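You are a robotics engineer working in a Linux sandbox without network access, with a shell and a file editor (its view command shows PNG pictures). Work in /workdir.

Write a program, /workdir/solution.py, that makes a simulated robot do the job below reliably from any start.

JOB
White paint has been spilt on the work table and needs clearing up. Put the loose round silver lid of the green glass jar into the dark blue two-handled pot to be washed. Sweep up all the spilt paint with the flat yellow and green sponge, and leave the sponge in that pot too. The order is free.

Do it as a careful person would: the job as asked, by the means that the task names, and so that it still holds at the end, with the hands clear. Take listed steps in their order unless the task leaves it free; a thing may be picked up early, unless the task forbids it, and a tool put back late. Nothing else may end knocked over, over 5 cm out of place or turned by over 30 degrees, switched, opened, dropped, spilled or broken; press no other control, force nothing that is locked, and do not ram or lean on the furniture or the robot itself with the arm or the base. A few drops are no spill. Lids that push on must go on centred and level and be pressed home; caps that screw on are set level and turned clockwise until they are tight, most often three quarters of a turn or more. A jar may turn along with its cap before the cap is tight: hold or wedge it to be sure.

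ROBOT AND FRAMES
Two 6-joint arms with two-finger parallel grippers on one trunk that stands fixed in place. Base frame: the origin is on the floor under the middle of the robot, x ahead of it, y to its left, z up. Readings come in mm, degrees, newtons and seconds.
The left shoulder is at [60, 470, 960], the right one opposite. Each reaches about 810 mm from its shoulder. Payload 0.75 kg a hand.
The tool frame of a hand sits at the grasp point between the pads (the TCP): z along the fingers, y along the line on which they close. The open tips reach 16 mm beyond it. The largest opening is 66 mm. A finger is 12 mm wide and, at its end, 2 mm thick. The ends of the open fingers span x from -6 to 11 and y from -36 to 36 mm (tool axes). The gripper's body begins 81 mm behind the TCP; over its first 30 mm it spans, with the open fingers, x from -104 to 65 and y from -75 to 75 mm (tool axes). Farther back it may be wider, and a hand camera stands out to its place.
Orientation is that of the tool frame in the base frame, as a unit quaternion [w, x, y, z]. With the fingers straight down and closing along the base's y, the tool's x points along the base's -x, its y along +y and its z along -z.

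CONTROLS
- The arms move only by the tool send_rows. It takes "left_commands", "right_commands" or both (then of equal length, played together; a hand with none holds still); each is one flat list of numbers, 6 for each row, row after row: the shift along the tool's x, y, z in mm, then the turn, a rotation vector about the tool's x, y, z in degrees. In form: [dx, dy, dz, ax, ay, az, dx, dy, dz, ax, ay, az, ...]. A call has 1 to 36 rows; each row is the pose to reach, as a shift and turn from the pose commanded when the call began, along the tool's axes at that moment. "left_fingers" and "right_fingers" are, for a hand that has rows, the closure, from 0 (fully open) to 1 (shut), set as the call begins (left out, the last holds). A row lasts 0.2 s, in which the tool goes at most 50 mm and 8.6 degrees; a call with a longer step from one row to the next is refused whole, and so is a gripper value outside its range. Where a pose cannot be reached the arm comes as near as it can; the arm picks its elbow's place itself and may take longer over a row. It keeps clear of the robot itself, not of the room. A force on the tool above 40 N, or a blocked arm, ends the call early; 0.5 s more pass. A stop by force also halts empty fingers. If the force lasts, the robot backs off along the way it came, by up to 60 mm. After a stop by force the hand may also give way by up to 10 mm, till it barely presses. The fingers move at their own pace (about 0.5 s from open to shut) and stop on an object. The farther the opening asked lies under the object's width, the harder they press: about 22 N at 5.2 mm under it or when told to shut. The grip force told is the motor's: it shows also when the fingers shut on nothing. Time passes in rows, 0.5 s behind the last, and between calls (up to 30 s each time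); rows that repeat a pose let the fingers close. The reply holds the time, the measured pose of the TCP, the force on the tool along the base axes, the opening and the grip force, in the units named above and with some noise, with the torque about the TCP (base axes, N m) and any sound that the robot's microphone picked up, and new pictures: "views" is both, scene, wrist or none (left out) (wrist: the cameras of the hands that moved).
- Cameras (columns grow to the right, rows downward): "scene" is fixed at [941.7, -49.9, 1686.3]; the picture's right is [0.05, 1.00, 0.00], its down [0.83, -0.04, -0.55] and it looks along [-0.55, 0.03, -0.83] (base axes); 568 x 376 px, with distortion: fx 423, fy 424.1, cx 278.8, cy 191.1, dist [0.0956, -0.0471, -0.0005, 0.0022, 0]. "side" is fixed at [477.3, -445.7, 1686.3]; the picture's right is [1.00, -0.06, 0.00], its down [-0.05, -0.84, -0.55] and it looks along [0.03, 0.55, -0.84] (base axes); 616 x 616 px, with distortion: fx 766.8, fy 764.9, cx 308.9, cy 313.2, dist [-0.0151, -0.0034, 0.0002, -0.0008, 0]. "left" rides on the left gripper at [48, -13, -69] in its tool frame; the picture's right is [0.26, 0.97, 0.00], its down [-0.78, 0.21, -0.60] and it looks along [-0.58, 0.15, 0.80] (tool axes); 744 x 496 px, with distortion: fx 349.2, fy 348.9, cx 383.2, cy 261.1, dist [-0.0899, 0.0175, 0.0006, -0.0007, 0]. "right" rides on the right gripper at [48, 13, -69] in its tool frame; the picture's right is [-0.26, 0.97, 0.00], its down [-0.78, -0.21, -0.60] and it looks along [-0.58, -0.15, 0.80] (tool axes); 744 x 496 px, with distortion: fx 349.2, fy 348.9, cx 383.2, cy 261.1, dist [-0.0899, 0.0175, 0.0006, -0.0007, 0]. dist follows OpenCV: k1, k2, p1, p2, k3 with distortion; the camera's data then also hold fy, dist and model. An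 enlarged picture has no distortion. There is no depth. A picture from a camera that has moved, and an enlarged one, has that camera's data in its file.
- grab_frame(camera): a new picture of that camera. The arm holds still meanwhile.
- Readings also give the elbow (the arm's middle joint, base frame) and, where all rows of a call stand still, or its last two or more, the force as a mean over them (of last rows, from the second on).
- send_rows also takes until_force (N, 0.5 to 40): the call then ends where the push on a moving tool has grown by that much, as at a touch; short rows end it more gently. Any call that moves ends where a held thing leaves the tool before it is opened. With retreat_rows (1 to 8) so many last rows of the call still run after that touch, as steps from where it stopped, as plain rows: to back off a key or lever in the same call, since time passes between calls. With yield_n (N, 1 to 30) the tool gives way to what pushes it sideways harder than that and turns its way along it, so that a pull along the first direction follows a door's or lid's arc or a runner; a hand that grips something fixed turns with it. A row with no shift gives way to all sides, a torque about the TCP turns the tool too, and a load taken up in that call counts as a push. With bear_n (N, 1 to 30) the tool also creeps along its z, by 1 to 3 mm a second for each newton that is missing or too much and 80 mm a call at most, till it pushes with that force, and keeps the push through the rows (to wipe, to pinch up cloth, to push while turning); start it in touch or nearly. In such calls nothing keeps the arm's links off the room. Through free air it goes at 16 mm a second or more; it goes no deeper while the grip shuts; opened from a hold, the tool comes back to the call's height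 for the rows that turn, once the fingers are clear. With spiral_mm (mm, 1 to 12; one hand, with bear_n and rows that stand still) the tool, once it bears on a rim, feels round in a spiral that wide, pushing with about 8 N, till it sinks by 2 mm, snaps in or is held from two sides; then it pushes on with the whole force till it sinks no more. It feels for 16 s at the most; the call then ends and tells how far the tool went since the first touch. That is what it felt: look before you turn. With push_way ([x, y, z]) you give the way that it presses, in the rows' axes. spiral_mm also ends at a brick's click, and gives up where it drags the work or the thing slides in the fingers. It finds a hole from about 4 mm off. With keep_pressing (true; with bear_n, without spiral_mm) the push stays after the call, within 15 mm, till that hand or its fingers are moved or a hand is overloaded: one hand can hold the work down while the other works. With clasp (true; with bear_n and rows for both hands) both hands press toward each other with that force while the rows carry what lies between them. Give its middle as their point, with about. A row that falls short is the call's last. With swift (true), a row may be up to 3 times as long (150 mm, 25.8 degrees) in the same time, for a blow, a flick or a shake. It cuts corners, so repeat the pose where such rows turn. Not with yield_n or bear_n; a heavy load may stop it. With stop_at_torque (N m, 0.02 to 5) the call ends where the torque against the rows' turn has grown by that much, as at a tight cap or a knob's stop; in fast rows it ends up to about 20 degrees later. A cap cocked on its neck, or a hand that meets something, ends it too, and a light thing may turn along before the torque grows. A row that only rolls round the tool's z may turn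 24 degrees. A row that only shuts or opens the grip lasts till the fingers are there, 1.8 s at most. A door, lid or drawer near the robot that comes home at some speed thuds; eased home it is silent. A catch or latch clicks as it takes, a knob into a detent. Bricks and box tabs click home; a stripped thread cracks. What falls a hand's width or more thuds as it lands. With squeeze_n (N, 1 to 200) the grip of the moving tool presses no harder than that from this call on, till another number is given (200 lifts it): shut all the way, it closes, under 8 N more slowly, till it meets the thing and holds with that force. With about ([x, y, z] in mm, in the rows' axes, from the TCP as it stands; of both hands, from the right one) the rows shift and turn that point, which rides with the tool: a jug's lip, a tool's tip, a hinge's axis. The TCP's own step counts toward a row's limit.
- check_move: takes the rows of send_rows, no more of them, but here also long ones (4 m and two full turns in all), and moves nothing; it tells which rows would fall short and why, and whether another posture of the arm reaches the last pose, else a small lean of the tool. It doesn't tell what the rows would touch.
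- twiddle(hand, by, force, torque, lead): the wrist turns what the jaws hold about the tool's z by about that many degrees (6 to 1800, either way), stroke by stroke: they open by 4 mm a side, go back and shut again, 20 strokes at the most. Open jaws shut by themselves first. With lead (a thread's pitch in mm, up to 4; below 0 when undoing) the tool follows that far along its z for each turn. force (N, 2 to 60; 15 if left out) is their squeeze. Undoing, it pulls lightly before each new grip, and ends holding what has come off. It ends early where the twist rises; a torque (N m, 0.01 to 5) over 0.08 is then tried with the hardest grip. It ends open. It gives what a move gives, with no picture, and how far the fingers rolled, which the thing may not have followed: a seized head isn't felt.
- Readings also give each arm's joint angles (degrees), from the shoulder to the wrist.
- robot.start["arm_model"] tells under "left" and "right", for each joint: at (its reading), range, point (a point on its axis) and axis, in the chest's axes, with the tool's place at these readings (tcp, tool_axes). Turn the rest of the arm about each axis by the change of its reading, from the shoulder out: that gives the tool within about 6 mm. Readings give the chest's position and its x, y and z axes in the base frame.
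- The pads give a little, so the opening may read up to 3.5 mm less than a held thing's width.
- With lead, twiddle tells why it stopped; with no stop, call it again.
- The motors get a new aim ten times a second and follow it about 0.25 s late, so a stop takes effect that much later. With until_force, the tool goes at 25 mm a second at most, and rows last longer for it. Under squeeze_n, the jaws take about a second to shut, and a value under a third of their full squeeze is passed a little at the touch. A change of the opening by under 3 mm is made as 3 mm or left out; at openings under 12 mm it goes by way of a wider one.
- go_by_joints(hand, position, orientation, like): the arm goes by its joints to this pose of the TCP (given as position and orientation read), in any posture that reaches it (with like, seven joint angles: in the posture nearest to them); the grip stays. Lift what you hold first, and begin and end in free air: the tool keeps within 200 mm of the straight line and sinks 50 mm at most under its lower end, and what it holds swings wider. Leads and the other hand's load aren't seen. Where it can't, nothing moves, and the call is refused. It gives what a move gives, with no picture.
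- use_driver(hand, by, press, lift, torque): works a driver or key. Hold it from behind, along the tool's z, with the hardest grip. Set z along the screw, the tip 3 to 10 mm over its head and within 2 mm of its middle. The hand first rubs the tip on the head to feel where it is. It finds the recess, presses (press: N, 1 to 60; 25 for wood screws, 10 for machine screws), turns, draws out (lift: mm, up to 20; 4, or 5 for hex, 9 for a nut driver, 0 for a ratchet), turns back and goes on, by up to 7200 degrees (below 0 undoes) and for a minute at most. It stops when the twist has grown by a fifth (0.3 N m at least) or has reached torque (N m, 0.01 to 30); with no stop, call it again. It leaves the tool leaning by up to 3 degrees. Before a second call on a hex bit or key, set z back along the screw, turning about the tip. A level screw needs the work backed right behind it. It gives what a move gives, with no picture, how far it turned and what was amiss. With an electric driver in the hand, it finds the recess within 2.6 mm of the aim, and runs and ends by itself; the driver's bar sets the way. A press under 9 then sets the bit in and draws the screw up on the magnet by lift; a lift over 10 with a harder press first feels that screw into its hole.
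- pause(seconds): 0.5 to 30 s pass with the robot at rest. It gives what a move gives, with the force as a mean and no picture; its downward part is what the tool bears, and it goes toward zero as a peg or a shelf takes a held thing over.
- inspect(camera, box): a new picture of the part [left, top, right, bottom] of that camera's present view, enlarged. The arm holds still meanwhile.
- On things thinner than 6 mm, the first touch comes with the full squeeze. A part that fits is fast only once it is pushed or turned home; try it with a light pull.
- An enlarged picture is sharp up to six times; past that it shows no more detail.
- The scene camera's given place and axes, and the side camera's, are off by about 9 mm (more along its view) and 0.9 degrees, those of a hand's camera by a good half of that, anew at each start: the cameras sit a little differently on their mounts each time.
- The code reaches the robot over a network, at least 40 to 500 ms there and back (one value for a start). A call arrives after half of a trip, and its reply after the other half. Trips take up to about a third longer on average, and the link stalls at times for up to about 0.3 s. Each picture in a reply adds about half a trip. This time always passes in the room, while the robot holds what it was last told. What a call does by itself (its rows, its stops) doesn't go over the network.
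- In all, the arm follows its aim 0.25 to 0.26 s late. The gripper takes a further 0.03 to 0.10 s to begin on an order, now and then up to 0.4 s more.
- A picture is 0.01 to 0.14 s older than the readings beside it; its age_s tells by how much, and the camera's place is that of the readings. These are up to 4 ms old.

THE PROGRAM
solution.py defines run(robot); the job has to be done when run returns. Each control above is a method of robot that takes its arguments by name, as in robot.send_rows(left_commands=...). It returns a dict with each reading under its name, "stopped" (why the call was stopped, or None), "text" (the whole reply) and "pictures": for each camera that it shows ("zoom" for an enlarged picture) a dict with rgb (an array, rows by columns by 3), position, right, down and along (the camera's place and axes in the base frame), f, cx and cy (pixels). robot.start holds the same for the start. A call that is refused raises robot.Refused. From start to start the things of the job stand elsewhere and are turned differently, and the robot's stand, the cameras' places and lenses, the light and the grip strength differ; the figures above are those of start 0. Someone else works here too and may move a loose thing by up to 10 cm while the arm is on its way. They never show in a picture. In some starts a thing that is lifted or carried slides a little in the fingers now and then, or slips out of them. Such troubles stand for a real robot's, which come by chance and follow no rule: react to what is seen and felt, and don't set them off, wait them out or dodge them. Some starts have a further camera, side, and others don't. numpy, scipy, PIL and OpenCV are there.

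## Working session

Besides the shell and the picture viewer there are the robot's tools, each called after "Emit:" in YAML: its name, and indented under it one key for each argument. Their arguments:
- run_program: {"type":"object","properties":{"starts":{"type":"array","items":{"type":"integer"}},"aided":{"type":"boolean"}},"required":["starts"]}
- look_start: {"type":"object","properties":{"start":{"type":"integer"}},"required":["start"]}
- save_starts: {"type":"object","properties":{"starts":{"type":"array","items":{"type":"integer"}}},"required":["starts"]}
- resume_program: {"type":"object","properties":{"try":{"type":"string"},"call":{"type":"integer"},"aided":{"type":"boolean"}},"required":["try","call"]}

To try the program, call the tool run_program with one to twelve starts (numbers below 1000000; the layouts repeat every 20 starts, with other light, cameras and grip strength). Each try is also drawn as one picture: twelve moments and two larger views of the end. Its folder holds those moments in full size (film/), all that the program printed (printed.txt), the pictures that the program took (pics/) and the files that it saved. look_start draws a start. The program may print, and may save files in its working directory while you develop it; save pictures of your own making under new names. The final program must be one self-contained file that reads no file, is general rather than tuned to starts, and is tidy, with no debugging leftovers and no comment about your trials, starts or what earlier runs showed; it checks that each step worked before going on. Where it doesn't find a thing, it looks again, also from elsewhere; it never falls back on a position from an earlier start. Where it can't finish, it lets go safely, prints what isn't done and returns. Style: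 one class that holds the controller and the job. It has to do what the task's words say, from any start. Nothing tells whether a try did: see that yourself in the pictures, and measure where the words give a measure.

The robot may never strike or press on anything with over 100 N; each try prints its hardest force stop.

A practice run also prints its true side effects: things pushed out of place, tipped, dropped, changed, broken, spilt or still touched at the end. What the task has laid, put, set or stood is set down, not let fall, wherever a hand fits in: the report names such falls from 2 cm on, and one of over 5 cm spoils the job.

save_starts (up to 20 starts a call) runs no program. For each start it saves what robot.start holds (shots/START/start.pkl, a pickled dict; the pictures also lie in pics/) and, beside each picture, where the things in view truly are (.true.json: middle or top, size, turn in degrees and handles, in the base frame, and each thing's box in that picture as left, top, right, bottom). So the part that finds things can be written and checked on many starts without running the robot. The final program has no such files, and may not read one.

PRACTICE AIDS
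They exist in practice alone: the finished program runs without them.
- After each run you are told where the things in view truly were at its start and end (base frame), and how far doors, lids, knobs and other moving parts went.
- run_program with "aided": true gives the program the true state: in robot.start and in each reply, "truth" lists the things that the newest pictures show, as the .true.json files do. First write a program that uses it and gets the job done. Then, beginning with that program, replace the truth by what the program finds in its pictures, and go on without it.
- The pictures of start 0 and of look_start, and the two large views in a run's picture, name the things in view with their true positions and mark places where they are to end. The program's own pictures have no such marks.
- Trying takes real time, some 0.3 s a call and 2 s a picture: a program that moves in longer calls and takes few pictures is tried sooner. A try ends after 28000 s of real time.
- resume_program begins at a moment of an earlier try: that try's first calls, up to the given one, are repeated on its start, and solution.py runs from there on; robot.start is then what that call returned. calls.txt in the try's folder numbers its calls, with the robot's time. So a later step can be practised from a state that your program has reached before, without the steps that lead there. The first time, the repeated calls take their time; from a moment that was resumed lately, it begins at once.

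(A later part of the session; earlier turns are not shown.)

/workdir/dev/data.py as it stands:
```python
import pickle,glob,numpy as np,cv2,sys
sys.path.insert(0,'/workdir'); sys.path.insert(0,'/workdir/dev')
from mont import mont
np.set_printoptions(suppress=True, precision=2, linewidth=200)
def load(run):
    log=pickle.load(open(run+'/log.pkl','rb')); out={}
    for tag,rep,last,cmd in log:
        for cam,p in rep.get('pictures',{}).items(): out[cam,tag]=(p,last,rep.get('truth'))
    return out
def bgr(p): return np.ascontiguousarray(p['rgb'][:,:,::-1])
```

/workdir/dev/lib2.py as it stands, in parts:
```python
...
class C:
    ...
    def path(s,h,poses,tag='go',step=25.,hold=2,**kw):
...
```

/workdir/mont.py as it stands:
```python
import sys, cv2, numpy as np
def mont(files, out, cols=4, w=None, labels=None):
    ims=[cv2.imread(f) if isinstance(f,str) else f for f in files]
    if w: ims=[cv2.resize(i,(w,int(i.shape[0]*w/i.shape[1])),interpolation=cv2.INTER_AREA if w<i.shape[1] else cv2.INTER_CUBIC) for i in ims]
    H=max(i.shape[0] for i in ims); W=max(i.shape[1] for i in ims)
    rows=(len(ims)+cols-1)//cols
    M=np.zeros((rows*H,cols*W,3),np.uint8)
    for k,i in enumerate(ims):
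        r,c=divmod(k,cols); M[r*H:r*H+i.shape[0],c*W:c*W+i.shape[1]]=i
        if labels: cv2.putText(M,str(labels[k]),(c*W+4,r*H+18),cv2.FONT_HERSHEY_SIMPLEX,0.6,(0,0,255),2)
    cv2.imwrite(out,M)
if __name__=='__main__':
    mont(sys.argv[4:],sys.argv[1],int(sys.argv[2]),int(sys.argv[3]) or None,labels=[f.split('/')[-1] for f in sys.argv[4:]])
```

```bash
mkdir -p /workdir/src; cd /workdir/src; cat > a_head.py <<'E'
"""Sweeps up the spilt paint with the sponge, then puts sponge and jar lid into the pot.

Lengths are in mm and angles in degrees. A pose is a 4 x 4 matrix in the robot's base frame.
"""
from types import SimpleNamespace

import cv2
import numpy as np
from scipy.ndimage import gaussian_filter1d
from scipy.optimize import differential_evolution, least_squares
from scipy.spatial.transform import Rotation

# The arms.
SHOULDER = {'left': np.array([60., 470, 960]), 'right': np.array([60., -470, 960])}
UPPER_ARM, FOREARM, HAND_LENGTH, ELBOW_BEND = 305.94, 300., 199.75, 11.31
WRIST_REACH = 594.
OPEN = 66.
FINGERTIPS = np.array([3., 0, 16])
# Per joint: how far it gives (degrees per N m), and how far its aim must lead it either way.
GIVE = np.array([.2, .385, .22, .8, .35, 0])
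LEAD_FORTH = np.array([.1, .85, .33, .08, .15, 0])
LEAD_BACK = -np.array([.1, 1.45, .42, .08, .15, 0])

# The things.
TABLE, TABLE_FRONT, WORK_BACK = 860., 535., 770.
POT_FLOOR, POT_RIM, POT_INNER, POT_OUTER = TABLE + 5, TABLE + 100, 90., 94.5
LID_RADIUS, LID_FLAT, LID_HEIGHT = 29., 27., 15.
JAR_RADIUS, JAR_TOP = 34., TABLE + 108
SPONGE = np.array([47.5, 32.5, 16.])  # half of its length, width and thickness


def shift(x=0., y=0., z=0.):
    pose = np.eye(4)
    pose[:3, 3] = x, y, z
    return pose


def spin(x=0., y=0., z=0.):
    """The turn by a rotation vector."""
    pose = np.eye(4)
    pose[:3, :3] = cv2.Rodrigues(np.radians([x, y, z]))[0]
    return pose


def pointing(heading, tilt, lean=0., roll=0.):
    """A hand that points down, its fingers tilted forward by tilt and sideways by lean."""
    return spin(z=heading) @ spin(y=-tilt) @ spin(x=lean) @ np.diag([-1., 1, -1, 1]) @ spin(z=roll)


def nudged(pose, change):
    """The pose shifted by change[:3] and turned on the spot by change[3:], in base axes."""
    return shift(*(pose[:3, 3] + change[:3])) @ spin(*change[3:]) @ shift(*-pose[:3, 3]) @ pose


def step_between(start, end):
    """Shift and rotation vector from one pose to another, in the axes of the first."""
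    step = np.linalg.solve(start, end)
    return np.r_[step[:3, 3], Rotation.from_matrix(step[:3, :3]).as_rotvec(degrees=True)]


def place(pose, points):
    return points @ pose[:3, :3].T + pose[:3, 3]


def bearing(vector):
    return np.degrees(np.arctan2(vector[1], vector[0]))


def arm_frames(hand, joints):
    """The frames of the six joints, and of the tool after them."""
    waist = shift(*SHOULDER[hand]) @ spin(z=joints[0])
    upper = waist @ spin(y=joints[1] + ELBOW_BEND)
    elbow = upper @ shift(z=UPPER_ARM) @ spin(y=joints[2] - ELBOW_BEND)
    forearm = elbow @ shift(z=FOREARM) @ spin(z=joints[3])
    wrist = forearm @ spin(y=joints[4])
    flange = wrist @ spin(z=joints[5])
    return waist, upper, elbow, forearm, wrist, flange, flange @ shift(z=HAND_LENGTH)


def to_wrist(hand, pose):
    return pose[:3, 3] - HAND_LENGTH * pose[:3, 2] - SHOULDER[hand]


def overreach(hand, pose):
    return max(0., np.linalg.norm(to_wrist(hand, pose)) - WRIST_REACH)


def arm_joints(hand, pose):
    """The joint angles for a tool pose, with the elbow up."""
    wrist = to_wrist(hand, pose)
    span = min(np.linalg.norm(wrist), UPPER_ARM + FOREARM - 1e-6)
    slope = np.arctan2(np.hypot(*wrist[:2]), wrist[2])
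    excess = UPPER_ARM ** 2 - FOREARM ** 2
    upper = np.degrees(slope - np.arccos((span ** 2 + excess) / (2 * UPPER_ARM * span)))
    fore = np.degrees(slope + np.arccos((span ** 2 - excess) / (2 * FOREARM * span)))
    rest = (spin(z=bearing(wrist)) @ spin(y=fore))[:3, :3].T @ pose[:3, :3]
    return np.array([bearing(wrist), upper - ELBOW_BEND, fore - upper + ELBOW_BEND, bearing(rest[:, 2]),
                     np.degrees(np.arccos(np.clip(rest[2, 2], -1, 1))), bearing(rest[2, :2] * [-1, 1])])


def rounded(length, width, radius, z, count=5):
    """Points round a level rectangle with round corners, given by its half sides."""
    points = []
    for quarter, signs in enumerate(((1, 1), (-1, 1), (-1, -1), (1, -1))):
        angles = np.radians(90 * quarter + np.linspace(0, 90, count))
        corner = np.multiply(signs, (length - radius, width - radius))
        points.append(np.c_[corner + radius * np.c_[np.cos(angles), np.sin(angles)], np.full(count, z)])
    return np.vstack(points)


def circle(radius, z=0.):
    return rounded(radius, radius, radius, z, 13)


def wire_frame(*sections):
    """Points along the edges of a body with rectangular sections (z, x0, x1, y0, y1)."""
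    rings = [np.array([[x0, y0, z], [x1, y0, z], [x1, y1, z], [x0, y1, z]], float)
             for z, x0, x1, y0, y1 in sections]
    edges = [edge for ring in rings for edge in zip(ring, np.roll(ring, 1, 0))]
    edges += [edge for rings_pair in zip(rings, rings[1:]) for edge in zip(*rings_pair)]
    return np.vstack([np.linspace(a, b, int(np.linalg.norm(a - b) / 5) + 2) for a, b in edges])


def hand_shape(hand, opening=OPEN):
    """Points on a hand's fingers, rail, cameras and body, in its tool frame."""
    finger = wire_frame((16, -2, 8, 0, 2), (-30, -19, 22, 4, 25), (-50, -27, 28, 6, 28),
                        (-58, -21, 21, 7, 28), (-80, -21, 21, 7, 28)) + [0, opening / 2, 0]
    points = np.vstack([
        finger, finger * [1, -1, 1],
        wire_frame((-80, -21, 21, -76, 76), (-105, -21, 21, -76, 76)),
        wire_frame((-68, 46, 66, -26, -4), (-90, 46, 66, -26, -4)),
        wire_frame((-84, 21, 46, -16, -2), (-92, 21, 46, -16, -2)),
        wire_frame((-91, -98, -92, -23, 23), (-110, -105, -52, -23, 23), (-135, -72, -24, -23, 23)),
        wire_frame((-105, -24, 24, -21, 21), (-200, -28, 28, -28, 28))])
    return points if hand == 'left' else points * [1, -1, 1]


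def finger_edges():
    """Points on the open fingers' outline as their camera sees it, and the outline's directions there."""
    points, directions = [], []
    for side in (1, -1):
        mirror = np.array([1., side, 1])
        for corner, way, length, sense in (((7.6, 35, 16), (.2, .43, -1), 20, -1),
                                           ((7.6, 32.93, 16), (-1, 0, 0), 8, 1),
                                           ((-2.15, 32.93, 16), (-.356, .098, -1), 28, 1)):
            for distance in np.linspace(2, length, 8):
                points.append((corner + distance * np.array(way)) * mirror)
                directions.append(way * mirror * side * sense)
    return np.array(points), np.array(directions)


def project(view, points):
    """The pixels of points given in the camera's own frame."""
    flat = points[..., :2] / np.maximum(points[..., 2:], 1.)
    x, y = flat[..., 0], flat[..., 1]
    r2 = np.minimum(x * x + y * y, 2.)
    k1, k2, p1, p2, k3 = view.distortion
    gain = 1 + r2 * (k1 + r2 * (k2 + r2 * k3))
    return view.centre + view.focus * np.stack([x * gain + 2 * p1 * x * y + p2 * (r2 + 2 * x * x),
                                                y * gain + p1 * (r2 + 2 * y * y) + 2 * p2 * x * y], -1)


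def sample(image, pixels):
    """The image's values at a table of pixels, NaN outside it."""
    return cv2.remap(image, pixels.astype(np.float32), None, cv2.INTER_LINEAR,
                     borderMode=cv2.BORDER_CONSTANT, borderValue=(np.nan,) * 4)


def steepest_fall(image, pixels, normals, reach):
    """Where near each pixel the image falls most steeply along the normal, and how steeply."""
    offsets = np.arange(-reach - 2, reach + 2.01, .5)
    profiles = sample(image, pixels[:, None] + normals[:, None] * offsets[:, None])
    falls = -2 * np.nan_to_num(gaussian_filter1d(profiles, 1.5, axis=1, order=1, mode='nearest'))
    best = np.argmax(falls[:, 3:-3], 1) + 3
    before, peak, after = (falls[np.arange(len(best)), best + k] for k in (-1, 0, 1))
    between = np.clip((before - after) / np.minimum(before - 2 * peak + after, -1e-9), -1, 1)
    return pixels + normals * (offsets[best] + between / 4)[:, None], peak


def silhouette(points, pixels):
    """Evenly spread points on the outline of a convex body, with outward normals in the picture."""
    starts = cv2.convexHull(pixels.astype(np.float32), returnPoints=False)[:, 0]
    ends = np.roll(starts, -1)
    sides = pixels[ends] - pixels[starts]
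    lengths = np.linalg.norm(sides, axis=1)
    passed = np.r_[0, np.cumsum(lengths)]
    marks = (np.arange(120) + .5) / 120 * passed[-1]
    k = np.searchsorted(passed, marks) - 1
    shares = ((marks - passed[k]) / lengths[k])[:, None]
    return (points[starts[k]] * (1 - shares) + points[ends[k]] * shares,
            sides[k][:, ::-1] * [1, -1] / lengths[k, None])


def mean_over(image, stencil):
    """The mean of the known values under a stencil at each place; NaN where most are unknown."""
    kernel = stencil.astype(np.float32) / stencil.sum()
    total, known = (cv2.filter2D(part.astype(np.float32), -1, kernel, borderType=cv2.BORDER_CONSTANT)
                    for part in (np.nan_to_num(image), np.isfinite(image)))
    return total / np.where(known > .45, known, np.nan)


E
cat > b_ctl.py <<'E'
class PaintCleaner:
    """The arms' controller, the cameras' eyes and the job.

    A step that fails raises RuntimeError with the reason.
    """

    def __init__(self, robot):
        self.robot = robot
        self.reading = robot.start
        # Per hand: what its readings are off by (as for nudged), and its camera in the tool frame.
        self.bias = {hand: np.zeros(6) for hand in SHOULDER}
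        self.stated_mount = {
            hand: np.linalg.solve(self.read_pose(hand), self.stated_camera(robot.start['pictures'][hand]))
            for hand in SHOULDER}
        self.mount = dict(self.stated_mount)
        self.finger_pictures = {hand: [] for hand in SHOULDER}
        self.holding = {hand: None for hand in SHOULDER}
        self.pot = None
        self.jar = None

    # ---- Moving

    def read_pose(self, hand):
        pose = shift(*self.reading[hand + '_position'])
        w, x, y, z = self.reading[hand + '_orientation']
        pose[:3, :3] = Rotation.from_quat([x, y, z, w]).as_matrix()
        return pose

    def pose(self, hand):
        """Where the hand truly is, as far as the pictures have shown."""
        return nudged(self.read_pose(hand), self.bias[hand])

    def strain(self, hand, joints):
        """How far each joint's aim lies from its reading, reckoned from the load on the motors."""
        *frames, _ = arm_frames(hand, joints)
        force = np.array(self.reading[hand + '_wrist_force'])
        wrist = frames[-1][:3, 3]
        torques = [frame[:3, axis] @ (np.cross(wrist - frame[:3, 3], force) / 1000
                                      + self.reading[hand + '_torque'])
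                   for frame, axis in zip(frames, (2, 1, 1, 2, 1, 2))]
        return -GIVE * torques

    def rows_along(self, hand, poses):
        """One row for each of these poses, with each joint's aim leading it through its friction."""
        settled = arm_joints(hand, self.read_pose(hand))
        strain = self.strain(hand, settled)
        commanded = arm_frames(hand, settled + strain)[-1]
        lead = np.clip(strain, LEAD_BACK, LEAD_FORTH)
        track = [settled] + [arm_joints(hand, nudged(pose, -self.bias[hand])) for pose in poses]
        rows = []
        for joints, ahead in zip(track, track[1:] + track[-1:]):
            moving = np.abs(ahead - settled) > .1
            lead = np.where(moving, np.where(ahead > settled, LEAD_FORTH, LEAD_BACK), lead)
            settled = np.where(moving, ahead, settled)
            rows.append(step_between(commanded, arm_frames(hand, joints + lead)[-1]))
        return rows

    def send(self, hand, rows, closure=None, **options):
        """Plays rows, and tells whether they ran to their end."""
        options[hand + '_commands'] = np.ravel(rows).astype(float).tolist()
        if closure is not None:
            options[hand + '_fingers'] = float(closure)
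        self.reading = self.robot.send_rows(**options)
        stopped = self.reading['stopped']
        if stopped and 'left the tool' not in stopped:
            raise RuntimeError(stopped)
        return not stopped

    def move(self, hand, *goals, pace=22.):
        """Goes through the goals in straight lines, at pace mm a row, and minds what the hand holds."""
        poses = [self.pose(hand)]
        for goal in goals:
            start, step = poses[-1], step_between(poses[-1], goal)
            count = int(max(np.linalg.norm(step[:3]) / pace, np.linalg.norm(step[3:]) / min(5, pace / 2))) + 1
            poses += [start @ shift(*part[:3]) @ spin(*part[3:])
                      for part in np.linspace(0, step, count + 1)[1:]]
        poses = poses[1:]
        for _ in range(len(poses) + 5):
            batch = poses[:30]
            rows = self.rows_along(hand, batch)
            began = self.pose(hand)
            complete = self.send(hand, rows + rows[-1:] * 2)
            self.check_hold(hand)
            if complete:
                poses = poses[len(batch):]
            else:
                gaps = [np.linalg.norm(step_between(self.pose(hand), pose)) for pose in [began] + batch]
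                poses = poses[min(np.argmin(np.round(np.array(gaps) / pace)), len(poses) - 1):]
            if not poses:
                return
        raise RuntimeError(f'the {hand} arm keeps stopping')

    def move_by(self, hand, x=0., y=0., z=0., pace=22.):
        self.move(hand, shift(x, y, z) @ self.pose(hand), pace=pace)

    def set_fingers(self, hand, opening):
        for _ in range(3):
            if self.send(hand, np.zeros((4, 6)), 1 - opening / OPEN):
                return

    def grips_something(self, hand):
        return self.reading[hand + '_grip_width'] > 3 and self.reading[hand + '_finger_force'] > 1.5

    def check_hold(self, hand):
        if self.holding[hand] and not self.grips_something(hand):
            thing, self.holding[hand] = self.holding[hand], None
            raise RuntimeError(f'the {thing} slipped out of the {hand} hand')

    def let_go(self, hand, opening=OPEN):
        self.holding[hand] = None
        self.set_fingers(hand, opening)

E
cat > c_see.py <<'E'
    # ---- Seeing

    @staticmethod
    def stated_camera(picture):
        camera = shift(*picture['position'])
        axes = np.array([picture['right'], picture['down'], picture['along']]).T
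        camera[:3, :3] = Rotation.from_matrix(axes).as_matrix()
        return camera

    def make_view(self, picture, hand=None):
        """A picture with its camera's data and maps of its colours, which are NaN on the black robot."""
        rgb = cv2.GaussianBlur(picture['rgb'].astype(np.float32), (0, 0), .7)
        view = SimpleNamespace(
            hand=hand, rgb=rgb, anchor=self.read_pose(hand) if hand else self.stated_camera(picture),
            focus=np.array([picture['f'], picture.get('fy', picture['f'])]),
            centre=np.array([picture['cx'], picture['cy']]), distortion=picture.get('dist', np.zeros(5)))
        red, green, blue = np.moveaxis(rgb + 10, 2, 0)
        view.coolness, view.brightness = np.log(blue / red), green
        coolness, brightness = (self.from_above(view, image, TABLE) for image in (view.coolness, green))
        wooden = (coolness < -.05) & (brightness > 70)
        view.wood = np.median(coolness[wooden]) if wooden.sum() > 500 else -.35
        black = (rgb.max(2) < 75) & (np.ptp(rgb, axis=2) < 14)
        view.blind = np.where(cv2.dilate(black.astype(np.uint8), np.ones((5, 5))), np.nan, 0).astype(np.float32)
        view.green = np.clip((green - np.maximum(red, blue)) / green / .25 + .2, 0, 1) + view.blind
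        view.vivid = np.clip((green - blue) / green / .25 - 1.2, 0, 1) + view.blind
        view.grey = (np.clip((view.coolness - view.wood - .03) / .2, 0, 1)
                     * np.clip((.4 - view.coolness) / .2, 0, 1) * np.clip(1.5 - 2 * view.green, 0, 1))
        return view

    def look(self, hand):
        self.send(hand, np.zeros((1, 6)), views='wrist')
        self.check_hold(hand)
        return self.make_view(self.reading['pictures'][hand], hand)

    def fixed_views(self):
        for camera in ('scene', 'side'):
            if camera in self.robot.start['pictures']:
                yield self.make_view(self.robot.grab_frame(camera=camera)['pictures'][camera])

    def camera(self, view, bias=None):
        if not view.hand:
            return view.anchor
        return nudged(view.anchor, self.bias[view.hand] if bias is None else bias) @ self.mount[view.hand]

    def pixels(self, view, points, bias=None):
        return project(view, place(np.linalg.inv(self.camera(view, bias)), points))

    def from_above(self, view, image, height):
        """The image as a map of the work area at that height, with cells as in GRID."""
        return sample(image, self.pixels(view, np.dstack([GRID, np.full(GRID.shape[:2], height)])))

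    def calibrate(self, view):
        """Finds how a hand's camera sits on its mount, from the outline of the open fingers."""
        self.finger_pictures[view.hand].append(view.rgb.mean(2))
        darkness = -np.max(self.finger_pictures[view.hand], 0)
        stated = self.stated_mount[view.hand]
        points, directions = finger_edges()

        def seen(change, points):
            return project(view, place(np.linalg.inv(nudged(stated, change)), points))

        def normals(change):
            along = seen(change, points + .1 * directions) - seen(change, points)
            return along[:, ::-1] * [-1, 1] / np.linalg.norm(along, axis=1)[:, None]

        shifts = np.mgrid[-18:18.1:1.2, -18:18.1:1.2, -20:20.1:2].reshape(3, -1).T
        change = np.zeros(6)
        outlines, across = seen(change, points - shifts[:, None]), 4 * normals(change)
        smooth = cv2.GaussianBlur(np.maximum(darkness, -130), (0, 0), 2)
        contrast = np.nan_to_num(sample(smooth, outlines - across) - sample(smooth, outlines + across))
        change[:3] = shifts[np.argmax(contrast.mean(1))]
        for reach in (8, 4, 2):
            outward = normals(change)
            edges, strength = steepest_fall(darkness, seen(change, points), outward, reach)
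            change = least_squares(
                lambda c: np.r_[((seen(c, points) - edges) * outward).sum(1) * (strength > 8) / .4,
                                c[:3] / 6, c[3:] / .35], change, loss='soft_l1').x
        self.mount[view.hand] = nudged(stated, change)

    def fit(self, view, pose, outlines, doubt, bias_doubt=0., reach=30):
        """Lays a thing's outlines on the edges in a view.

        Each outline is a convex body, a map that is high inside it, and a test for its usable points.
        The doubts say how far the pose and the hand's bias may be off. Returns the pose, the bias and
        the share of the outlines that lies on edges.
        """
        bias = self.bias.get(view.hand, np.zeros(6))
        scale = np.r_[doubt, bias_doubt * np.array([0, 0, 3, 1, 1, 0])]
        free = np.flatnonzero(scale)

        def state(guess):
            change = np.zeros(12)
            change[free] = guess * scale[free]
            return nudged(pose, change[:6]), bias + change[6:]

        def seen(guess, points):
            thing, hand_bias = state(guess)
            return self.pixels(view, place(thing, points), hand_bias)

        guess = np.zeros(len(free))
        for width in [reach] + [width for width in (30, 20, 12, 6, 3, 2) if width <= reach]:
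            found, sought = [], 0
            for body, image, usable in outlines:
                points, normals = silhouette(body, seen(guess, body))
                edges, strength = steepest_fall(image, seen(guess, points), normals, width)
                wanted = usable(points) if usable else np.ones(len(points), bool)
                sought += wanted.sum()
                found.append(np.c_[points, normals, edges][wanted & (strength > .07)])
            points, normals, edges = np.split(np.vstack(found), [3, 5], axis=1)

            def misses(guess):
                return ((seen(guess, points) - edges) * normals).sum(1) / 1.5

            guess = least_squares(lambda g: np.r_[misses(g), g], guess, f_scale=max(1., width / 10),
                                  loss='soft_l1' if width > 20 else 'cauchy').x
        return *state(guess), np.sum(np.abs(misses(guess)) < 1) / max(sought, 1)

    def best_match(self, image, shapes, allowed):
        """The place and number of the shape that best covers a patch of a map, and how well (0 to 1).

        A shape is a function that tells how far points lie outside it.
        """
        best = (None, None, 0.)
        for number, outside in enumerate(shapes):
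            distance = outside(STENCIL)
            score = mean_over(image, distance < -4) - mean_over(image, (distance > 4) & (distance < 14))
            score = np.where(allowed, np.nan_to_num(score), 0)
            cell = np.unravel_index(np.argmax(score), score.shape)
            if score[cell] > best[2]:
                best = (GRID[cell], number, score[cell])
        return best

    def spot_disc(self, view, radius, height, allowed):
        """Roughly where a grey or white disc lies, or None."""
        centre, _, score = self.best_match(self.from_above(view, view.grey, height),
                                           [lambda points: np.linalg.norm(points, axis=-1) - radius], allowed)
        return shift(*centre, height) if score > .35 else None

    def from_pot(self):
        return np.linalg.norm(GRID - self.pot[:2, 3], axis=-1)

    def spot_pot(self, view):
        return self.spot_disc(view, POT_INNER, POT_RIM, np.abs(GRID[..., 1]) < 300)

    def spot_lid(self, view):
        allowed = (self.from_pot() > POT_OUTER + 15) & (GRID[..., 1] > self.pot[1, 3] - 60)
        return self.spot_disc(view, LID_FLAT, TABLE + LID_HEIGHT, allowed & (GRID[..., 0] < WORK_BACK))

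    def spot_sponge(self, view):
        headings = np.arange(-50, 130, 10)
        shapes = [lambda points, heading=heading: (np.abs(points @ spin(z=heading)[:2, :2]) - SPONGE[:2]).max(-1)
                  for heading in headings]
        centre, number, score = self.best_match(
            self.from_above(view, view.green, TABLE + 2 * SPONGE[2]), shapes,
            (GRID[..., 0] < WORK_BACK) & (GRID[..., 1] < self.pot[1, 3] + 60))
        return shift(*centre, TABLE + SPONGE[2]) @ spin(z=headings[number]) if score > .45 else None

    def fit_pot(self, view, pot, doubt=25., bias_doubt=1., reach=40):
        return self.fit(view, pot, [(circle(POT_INNER), view.grey, None)], [doubt, doubt, 0, 0, 0, 0],
                        bias_doubt, reach)

    def fit_lid(self, view, lid, doubt=20., bias_doubt=1., reach=30):
        return self.fit(view, lid, [(circle(LID_FLAT), view.grey, None)], [doubt, doubt, 0, 0, 0, 0],
                        bias_doubt, reach)

    def fit_sponge(self, view, sponge, doubt=20., bias_doubt=1., reach=30):
        outlines = [(SPONGE_PAD, view.green, None), (SPONGE_BODY, view.vivid, lambda points: points[:, 2] < 9.01)]
        return self.fit(view, sponge, outlines, [doubt, doubt, 0, 0, 0, doubt / 2], bias_doubt, reach)

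E
cat > a2_const.py <<'E'
SPONGE_PAD = np.vstack([rounded(47.5, 32.2, 8, 9), rounded(47.5, 32.2, 8, 14.7), rounded(46.2, 30.9, 6.7, 16)])
SPONGE_BODY = np.vstack([SPONGE_PAD, rounded(47.2, 32.6, 9.2, 9), rounded(47.2, 32.6, 9.2, -15)])
CELL = 2.
GRID = np.dstack(np.mgrid[TABLE_FRONT - 35:WORK_BACK + 50:CELL, -560:560:CELL])
STENCIL = np.dstack(np.mgrid[-110:111:CELL, -110:111:CELL])


E
cd ..; cat > dev/off.py <<'E'
import sys,time; sys.path.insert(0,'/workdir/dev')
from data import *
exec(''.join(open('/workdir/src/'+f).read() for f in ('a_head.py','a2_const.py','b_ctl.py','c_see.py')))
def mk(s):
    st=pickle.load(open('/workdir/shots/%d/start.pkl'%(s%20),'rb')); return PaintCleaner(SimpleNamespace(start=st)),st
def view(c,d,h,tag):
    pic,last,tr=d[h,tag]; c.reading=last; return c.make_view(pic,h)
def gray(m): return cv2.cvtColor(np.nan_to_num(m*255,nan=90).astype('uint8'),cv2.COLOR_GRAY2BGR)
E
cat > /tmp/v.py <<'E'
exec(open('/workdir/dev/off.py').read())
import json
for s in range(20):
    c,st=mk(s); out=[]
    for cam in ('scene','side'):
        T=json.load(open('shots/%d/pics/000_scene.true.json'%s)); T=T if isinstance(T,list) else T.get('things',T)
        pot=[t for t in T if 'pot' in t['name']][0]
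        t=time.time(); v=c.make_view(st['pictures'][cam]); p=c.spot_pot(v)
        out+=[cam,None if p is None else np.round(p[:2,3]-pot['centre'][:2])]
    print(s,*out,round(time.time()-t,2))
ims=[]
for s in (0,3,7,9,13,14,16,17):
    c,st=mk(s); d=load('runs/004_start%d'%s); T={t['name']:t for t in d['left','pot2'][2]}
    c.pot=shift(*T['enamel dye pot']['centre'][:2],960); L=np.array(T['jar lid']['centre'][:2])
    v=view(c,d,'left','survey'); c.calibrate(v); c.calibrate(view(c,d,'left','far')); lid=c.spot_lid(v); print(s,'spot',lid[:2,3]-L,'wood %.2f'%v.wood)
    for tag in ('survey','far','near'):
        v=view(c,d,'left',tag); lid,b,q=c.fit_lid(v,lid,bias_doubt=2); c.bias['left']=b; print('   ',tag,lid[:2,3]-L,b[2:5],round(q,2))
    ims.append(gray(v.grey))
    for tag in ('pot','pot2'):
        v=view(c,d,'left',tag); pot,b,q=c.fit_pot(v,c.pot@shift(15,-15)); c.bias['left']=b; print('   ',tag,pot[:2,3]-c.pot[:2,3],b[2:5],round(q,2))
    ims.append(gray(v.grey))
mont(ims,'view/a.png',4,w=400)
E
python3 /tmp/v.py
```

```text
0 scene [23.  3.] side [203. 281.] 0.17
1 scene [-3. 46.] side [-11.  -8.] 0.15
2 scene [45.  2.] side [  9. -14.] 0.14
3 scene [ 1. 50.] side [  7. -10.] 0.13
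4 scene [50.  8.] side [-2. 36.] 0.14
5 scene [13. -8.] side [-1. -2.] 0.14
6 scene [  9. -34.] side [1. 0.] 0.14
7 scene [-2.  1.] side [-18.  21.] 0.15
8 scene [11.  3.] side [11. -5.] 0.14
9 scene [ 19. -14.] side [-7.  0.] 0.12
10 scene [ 62. -24.] side [2. 6.] 0.12
11 scene [ 17. -10.] side [  9. -40.] 0.12
12 scene [ 24. -15.] side [-10.   7.] 0.13
13 scene [ 39. -18.] side [  5. -20.] 0.12
14 scene [61. -4.] side [  7. -12.] 0.14
15 scene [23. -4.] side [ 1. -2.] 0.14
16 scene [  7. -22.] side [11.  2.] 0.14
17 scene [ -5. -18.] side [-3.  4.] 0.14
18 scene [-11. -16.] side [127. 228.] 0.15
19 scene [ 34. -23.] side [2. 1.] 0.15
0 spot [-14.   2.] wood -0.30
    survey [-4.49  7.25] [-6.    1.5  -2.12] 1.0
    far [-3.31  5.73] [-6.62  1.9  -2.34] 1.0
    near [-2.41  4.75] [-3.58  1.67 -2.06] 1.0
    pot [-4.12 11.71] [-4.22  1.67 -2.3 ] 0.8
    pot2 [-2.2   8.48] [-2.3   1.86 -2.32] 0.4
3 spot [0. 6.] wood -0.24
    survey [-6.24  5.22] [-9.37  0.36  0.51] 1.0
    far [-3.08  0.09] [-5.71 -0.47  0.93] 1.0
    near [-3.45 -0.35] [-4.03 -0.34  1.21] 1.0
    pot [-6.89  4.12] [-7.64  0.57  1.17] 0.79
    pot2 [-4.7   0.96] [-4.05  0.72  1.03] 0.4
7 spot [ 4. 12.] wood -0.32
    survey [-3.62  7.27] [-5.71 -1.19  0.23] 1.0
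    far [-3.59  0.64] [-5.86 -2.26  0.2 ] 1.0
    near [-3.1  -0.46] [-3.04 -2.33  0.25] 1.0
    pot [-10.28   4.84] [-10.53  -2.69  -0.35] 0.42
    pot2 [-5.8   2.76] [-2.59 -1.85  0.02] 0.69Traceback (most recent call last):
  File "/tmp/v.py", line 15, in <module>
    v=view(c,d,'left','survey'); c.calibrate(v); c.calibrate(view(c,d,'left','far')); lid=c.spot_lid(v); print(s,'spot',lid[:2,3]-L,'wood %.2f'%v.wood)
                                                                                                                        ~~~^^^^^^
TypeError: 'NoneType' object is not subscriptable
```

```bash
cd /workdir; cat > /tmp/v.py <<'E'
exec(open('/workdir/dev/off.py').read())
ims=[]
for s,cam in ((0,'side'),(4,'scene'),(10,'scene'),(14,'scene'),(18,'side')):
    c,st=mk(s); v=c.make_view(st['pictures'][cam]); print(s,v.wood)
    ims+=[cv2.resize(i,(380,280)) for i in (bgr(st['pictures'][cam]),gray(v.grey))]
for s,tag in ((9,'survey'),(7,'pot'),(17,'survey')):
    c,st=mk(s); d=load('runs/004_start%d'%s); v=view(c,d,'left',tag); print(s,v.wood)
    ims+=[cv2.resize(i,(380,280)) for i in (bgr(d['left',tag][0]),gray(v.grey))]
mont(ims,'view/a.png',4)
E
python3 /tmp/v.py
```

```text
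0 -0.33350027
4 -0.46888405
10 -0.4677377
14 -0.57587934
18 -0.37661156
9 -0.19611898
7 -0.37328967
17 -0.36810017
```

View /workdir/view/a.png

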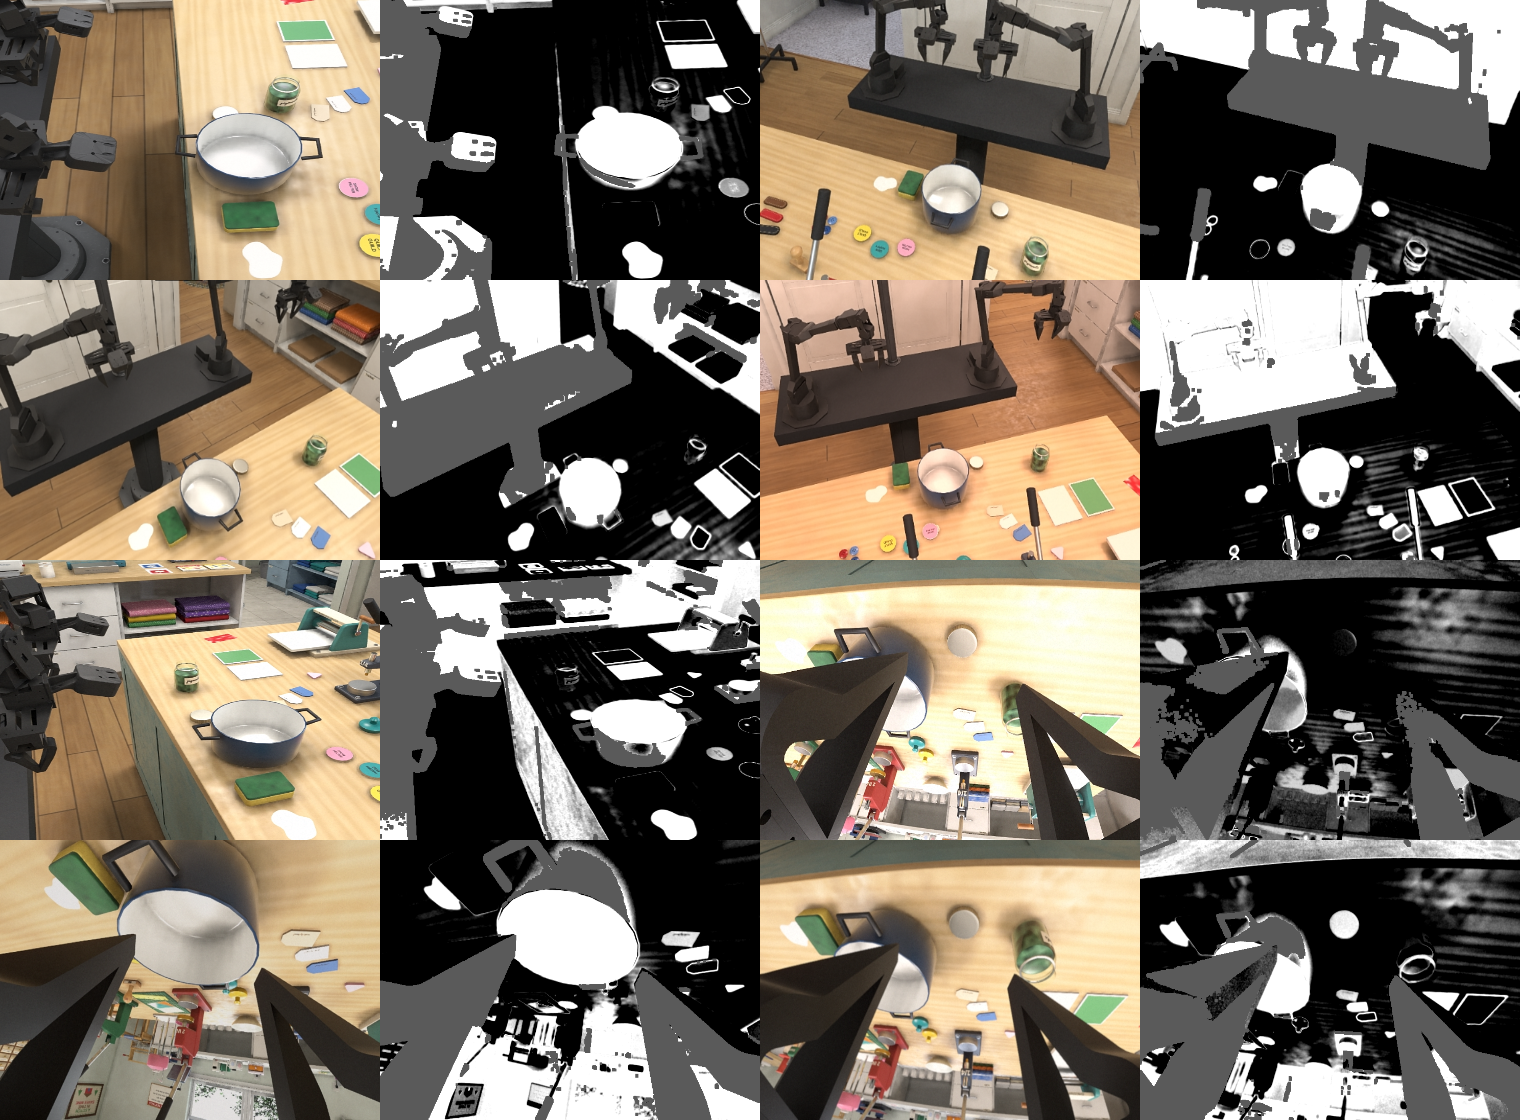

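```bash
cd /workdir; python3 - <<'E'
s=open('src/c_see.py').read()
a=s.index('    def make_view'); b=s.index('    def look(')
s=s[:a]+'''    def make_view(self, picture, hand=None):
        """A picture with its camera's data and maps (0 to 1) of the colours that the things have."""
        rgb = cv2.GaussianBlur(picture['rgb'].astype(np.float32), (0, 0), .7)
        view = SimpleNamespace(
            hand=hand, rgb=rgb, anchor=self.read_pose(hand) if hand else self.stated_camera(picture),
            focus=np.array([picture['f'], picture.get('fy', picture['f'])]),
            centre=np.array([picture['cx'], picture['cy']]), distortion=picture.get('dist', np.zeros(5)))
        blind = np.zeros(rgb.shape[:2], np.float32)
        if hand:
            finger = FINGER[FINGER[:, 2] > -60] + [0, self.reading[hand + '_grip_width'] / 2, 0]
            for points in (finger, finger * [1, -1, 1]):
                hull = cv2.convexHull(project(view, place(np.linalg.inv(self.mount[hand]), points)).astype(np.int32))
                cv2.fillConvexPoly(blind, hull, np.nan)
                cv2.polylines(blind, [hull], True, np.nan, 9)
        red, green, blue = np.moveaxis(rgb + 10, 2, 0) + blind
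        coolness = np.log(blue / red)
        table_red, table_cool = (self.from_above(view, image, TABLE) for image in (red, coolness))
        wooden = (table_cool < -.1) & (table_cool > -.8) & (table_red > 90)
        exposed = wooden & (table_red < 260)
        wood_cool = np.median(table_cool[exposed]) if exposed.sum() > 50 else -.35
        wood_red = np.median(table_red[wooden]) if wooden.sum() > 50 else 220.
        view.blue = blue
        view.green = ramp((green - np.maximum(red, blue)) / green, -.05, .2)
        view.vivid = ramp((green - blue) / green, .3, .55)
        grey = ramp(coolness - wood_cool, .03, .23) * ramp(coolness, .4, .2) * ramp(view.green, .75, .35)
        view.white = grey * ramp(red / wood_red, .35, .6)
        view.silver = grey * ramp(red / wood_red, .2, .35) * ramp(red, 262, 250)
        return view

'''+s[b:]
s=s.replace('''    def spot_disc(self, view, radius, height, allowed):
        """Roughly where a grey or white disc lies, or None."""
        centre, _, score = self.best_match(self.from_above(view, view.grey, height),
''','''    def spot_disc(self, view, image, radius, height, allowed):
        """Roughly where a level disc of that map's colour lies, or None."""
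        centre, _, score = self.best_match(self.from_above(view, image, height),
''').replace("self.spot_disc(view, POT_INNER","self.spot_disc(view, view.white, POT_INNER").replace("self.spot_disc(view, LID_FLAT","self.spot_disc(view, view.silver, LID_FLAT")
s=s.replace("(circle(POT_INNER), view.grey","(circle(POT_INNER), view.white").replace("(circle(LID_FLAT), view.grey","(circle(LID_FLAT), view.silver")
open('src/c_see.py','w').write(s)
s=open('src/a_head.py').read()
s=s.replace('''def mean_over(''','''def ramp(values, zero, one):
    return np.clip((values - zero) / (one - zero), 0, 1)


def mean_over(''')
a=s.index('def hand_shape'); b=s.index('def finger_edges')
s=s[:a]+'''def hand_shape(hand, opening=OPEN):
    """Points on a hand's fingers and body, in its tool frame."""
    finger = FINGER + [0, opening / 2, 0]
    points = np.vstack([finger, finger * [1, -1, 1], LEFT_HAND_BODY])
    return points if hand == 'left' else points * [1, -1, 1]


'''+s[b:]
s=s.replace("LID_RADIUS, LID_FLAT, LID_HEIGHT = 29., 27., 15.","LID_RADIUS, LID_FLAT, LID_HEIGHT = 29., 27.5, 15.")
open('src/a_head.py','w').write(s)
s=open('src/a2_const.py').read()
s='''FINGER = wire_frame((16, -2, 8, 0, 2), (-30, -19, 22, 4, 25), (-50, -27, 28, 6, 28),
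                    (-58, -21, 21, 7, 28), (-80, -21, 21, 7, 28))
LEFT_HAND_BODY = np.vstack([  # the rail, the camera and its stalk, the box opposite, the wrist
    wire_frame((-80, -21, 21, -76, 76), (-105, -21, 21, -76, 76)),
    wire_frame((-68, 46, 66, -26, -4), (-90, 46, 66, -26, -4)),
    wire_frame((-84, 21, 46, -16, -2), (-92, 21, 46, -16, -2)),
    wire_frame((-91, -98, -92, -23, 23), (-110, -105, -52, -23, 23), (-135, -72, -24, -23, 23)),
    wire_frame((-105, -24, 24, -21, 21), (-200, -28, 28, -28, 28))])
'''+s
open('src/a2_const.py','w').write(s)
E
cat > /tmp/v.py <<'E'
exec(open('/workdir/dev/off.py').read())
import json
for s in range(20):
    c,st=mk(s); out=[]
    for cam in ('scene','side'):
        T=json.load(open('shots/%d/pics/000_scene.true.json'%s)); T=T if isinstance(T,list) else T.get('things',T)
        pot=[t for t in T if 'pot' in t['name']][0]
        t=time.time(); v=c.make_view(st['pictures'][cam]); p=c.spot_pot(v)
        out+=[None if p is None else np.round(p[:2,3]-pot['centre'][:2])]
    print(s,*out,end=' | ')
ims=[];print()
for s in (0,3,7,9,13,14,16,17):
    c,st=mk(s); d=load('runs/004_start%d'%s); T={t['name']:t for t in d['left','pot2'][2]}
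    c.pot=shift(*T['enamel dye pot']['centre'][:2],960); L=np.array(T['jar lid']['centre'][:2])
    c.calibrate(view(c,d,'left','survey')); c.calibrate(view(c,d,'left','far')); v=view(c,d,'left','survey'); lid=c.spot_lid(v); print(s,'spot',lid[:2,3]-L)
    ims.append(gray(v.silver))
    for tag in ('survey','far','near'):
        v=view(c,d,'left',tag); lid,b,q=c.fit_lid(v,lid,bias_doubt=2); c.bias['left']=b; print('   ',tag,np.round(np.r_[lid[:2,3]-L,b[2:5]],1),round(q,2),end='')
    print()
    for tag in ('pot','pot2'):
        v=view(c,d,'left',tag); pot,b,q=c.fit_pot(v,c.pot@shift(15,-15)); c.bias['left']=b; print('   ',tag,np.round(np.r_[pot[:2,3]-c.pot[:2,3],b[2:5]],1),round(q,2),end='')
    print()
    ims.append(gray(v.white))
mont(ims,'view/a.png',4,w=400)
E
python3 /tmp/v.py
```

```text
0 [ 1. 15.] [-1.  1.] | 1 [5. 4.] [-7. -8.] | 2 [-21.   6.] [7. 2.] | 3 [-7. -4.] [ 3. -8.] | 4 [-28. -18.] [2. 0.] | 5 [13. -8.] [-1.  0.] | 6 [-9. 10.] [1. 2.] | 7 [0. 1.] [-16.  23.] | 8 [11.  3.] [ 7. -3.] | 9 [ 29. -16.] [-7.  2.] | 10 [32. -2.] [2. 4.] | 11 [15. -2.] [-5.  2.] | 12 [-6. -3.] [-10.  11.] | 13 [-13. -14.] [-1. -6.] | 14 [ 5. 10.] [ 7. -8.] | 15 [23. -4.] [3. 2.] | 16 [-3.  0.] [11.  2.] | 17 [-9. -4.] [-3. -2.] | 18 [-7. -4.] [-1. -8.] | 19 [ 8. -9.] [2. 3.] | 
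0 spot [-12.   2.]
    survey [-1.7  5.8 -2.2  1.4 -2.2] 1.0    far [-1.8  5.3 -3.8  1.9 -2.4] 1.0    near [-1.2  4.4 -1.8  1.7 -2.1] 1.0
    pot [-4.  11.6 -4.2  1.7 -2.3] 0.79    pot2 [-1.7  8.7 -2.4  2.1 -2.7] 0.4
3 spot [4. 2.]
    survey [ -8.3   5.  -16.5   0.4   0.1] 1.0    far [-2.8  0.6 -5.6 -0.2  0.9] 1.0    near [-2.1 -0.6 -2.1 -0.3  1.2] 1.0
    pot [-6.5  4.2 -7.2  0.7  1.1] 0.82    pot2 [-4.1  1.3 -3.9  1.   0.5] 0.41
7 spot [ 4. 12.]
    survey [-0.4  6.8 -1.6 -1.2  0.1] 1.0    far [-2.1  0.2 -3.  -2.3  0.2] 1.0    near [-1.7 -0.8 -1.1 -2.3  0.2] 1.0
    pot [-7.8  5.2 -4.7 -1.6  0.3] 0.84    pot2 [-5.7  2.7 -2.8 -1.7 -0. ] 0.71
9 spot [10. -4.]
    survey [-12.6 -48.9   1.5 -10.2   5.2] 0.92    far [-4.8 -2.5 -4.9 -1.3  2.6] 1.0    near [-2.4 -2.5 -2.6 -1.7  2.5] 1.0
    pot [-12.3  -3.2  -6.5  -1.4   3.2] 0.79    pot2 [-7.  -2.9 -4.7 -1.4  2.6] 0.64
13 spot [10. 14.]
    survey [-7.6  6.2 -3.6 -2.   2.6] 1.0    far [-4.9 -1.5 -2.3 -3.7  2.8] 1.0    near [-3.2 -2.  -1.  -3.7  2.4] 1.0
    pot [-8.2  1.7 -4.4 -2.7  2.2] 0.81    pot2 [-5.1  0.1 -1.9 -2.6  1.9] 0.79
14 spot [ 6. 16.]
    survey [-6.   7.7 -6.8 -2.1  1.5] 1.0    far [-4.  -0.8 -3.2 -3.4  1.9] 1.0    near [-2.4 -2.2 -1.3 -3.5  1.6] 1.0
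    pot [-6.8  3.7 -4.9 -2.2  1.5] 0.8    pot2 [-4.3  1.2 -1.7 -1.9  0.9] 0.43
16 spot [-2.  8.]
    survey [-7.4  7.  -7.6 -0.4  0.2] 1.0    far [-2.1  2.1 -3.3 -0.9  0. ] 1.0    near [-1.7  1.  -1.5 -1.  -0.1] 1.0
    pot [-5.4  7.2 -3.9 -0.2 -0. ] 0.82    pot2 [-2.7  4.5 -1.6  0.1 -0.4] 0.51
17 spot [2. 8.]
    survey [-7.7  2.8 -5.9 -1.4  1. ] 1.0    far [-4.1 -0.1 -3.7 -2.5  0.9] 1.0    near [-3.2 -1.3 -1.6 -2.5  1.1] 1.0
    pot [-9.6  2.1 -4.9 -2.3  1.4] 0.78    pot2 [-6.   0.9 -2.2 -2.1  1. ] 0.8
```

View /workdir/view/a.png

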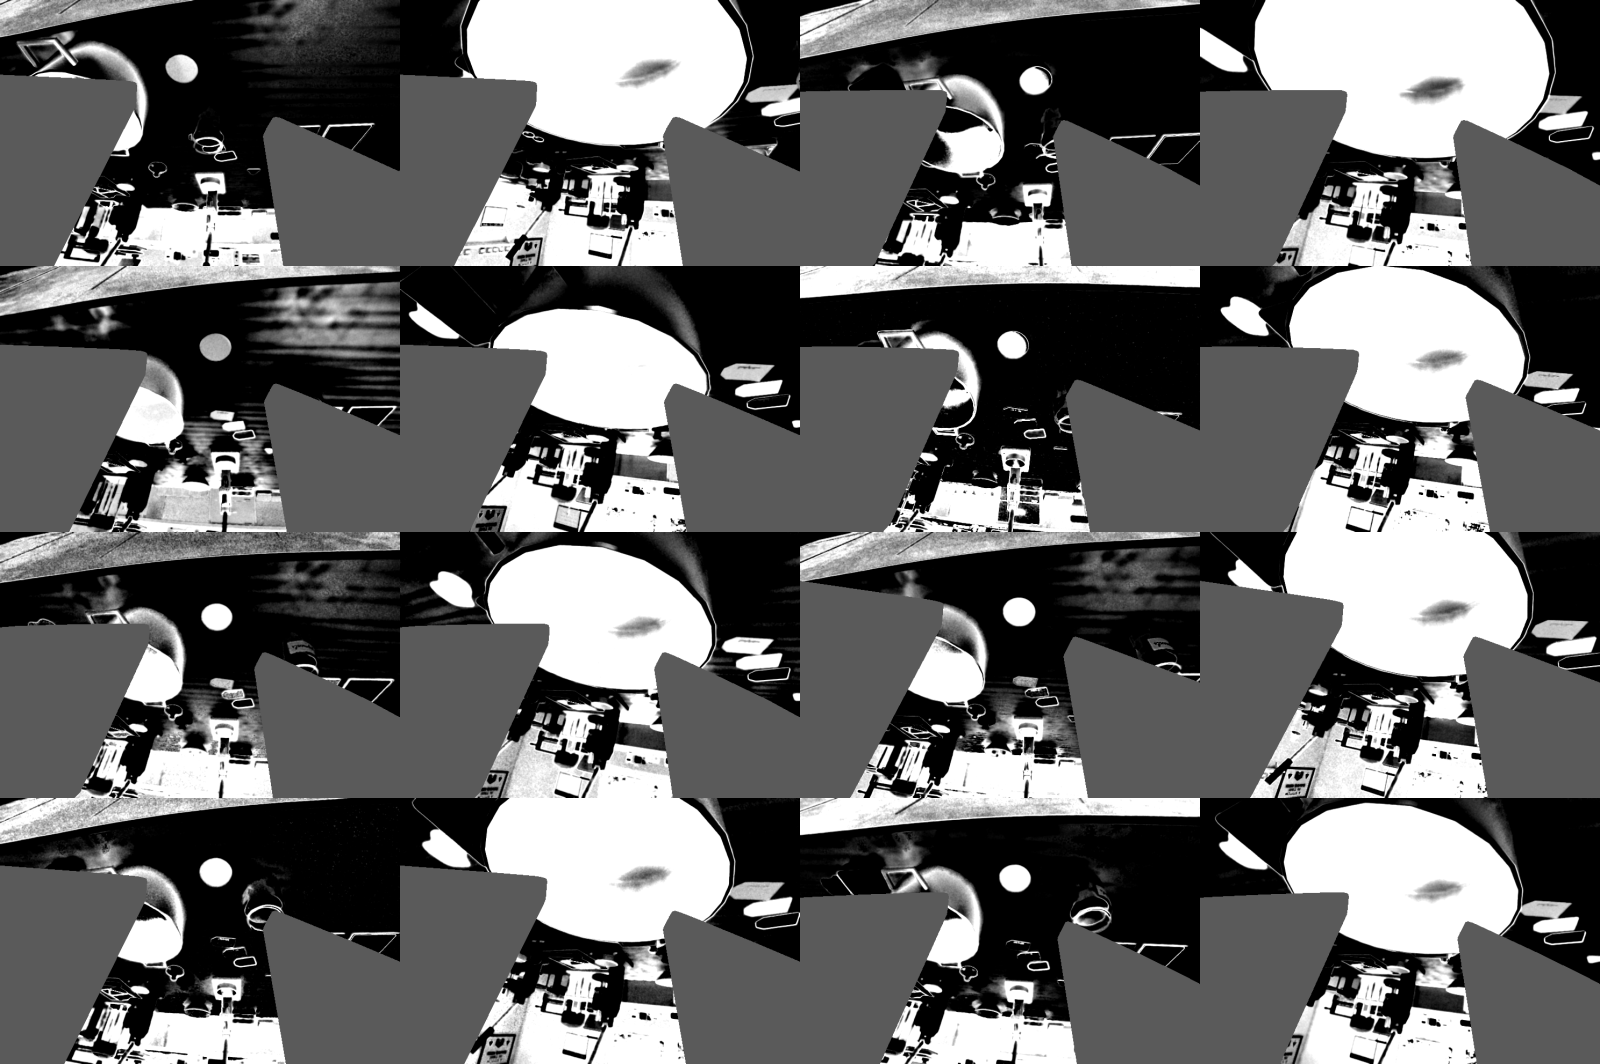

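```bash
cd /workdir; sed -i 's/POT_FLOOR, POT_RIM, POT_INNER, POT_OUTER = TABLE + 5, TABLE + 100, 90., 94.5/POT_FLOOR, POT_RIM, POT_INNER, POT_OUTER = TABLE + 5, TABLE + 100, 91., 94.5/' src/a_head.py; cat > /tmp/v.py <<'E'
exec(open('/workdir/dev/off.py').read())
s=17;c,st=mk(s); d=load('runs/004_start%d'%s); T={t['name']:t for t in d['left','pot2'][2]}; print(T['enamel dye pot'])
c.pot=shift(*T['enamel dye pot']['centre'][:2],960); ims=[]
c.calibrate(view(c,d,'left','survey')); c.calibrate(view(c,d,'left','far'))
vs=[view(c,d,'left','pot'),view(c,d,'left','survey')]; 
vs.append(c.make_view(pickle.load(open('runs/004_start%d/log.pkl'%s,'rb'))[0][1]['pictures']['side'] if 0 else st['pictures']['side']))
for v in vs:
    pot,b,q=c.fit_pot(v,c.pot); print(q)
    if v.hand: c.bias['left']=b
    for z in (925,935,945):
        g=np.dstack(np.mgrid[-160:-60:.25,-60:60:.25]); P=np.dstack([g+pot[:2,3],np.full(g.shape[:2],z)])
        im=np.ascontiguousarray(np.nan_to_num(sample(v.rgb,c.pixels(v,P))).astype('uint8')[:,:,::-1])
        for k in range(0,480,80): cv2.line(im,(k,0),(k,400),(0,0,255),1); cv2.line(im,(0,k),(480,k),(0,0,255),1)
        ims.append(im)
mont(ims,'view/a.png',3,w=400)
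E
python3 /tmp/v.py
```

```text
{'name': 'enamel dye pot', 'centre': [655.0, 70.0, 910.0], 'size': [272.0, 189.0, 100.0], 'yaw': -180.0, 'tilt': 0, 'foot_top_z': [860.0, 960.0]}
0.7916666666666666
0.26666666666666666
0.4
```

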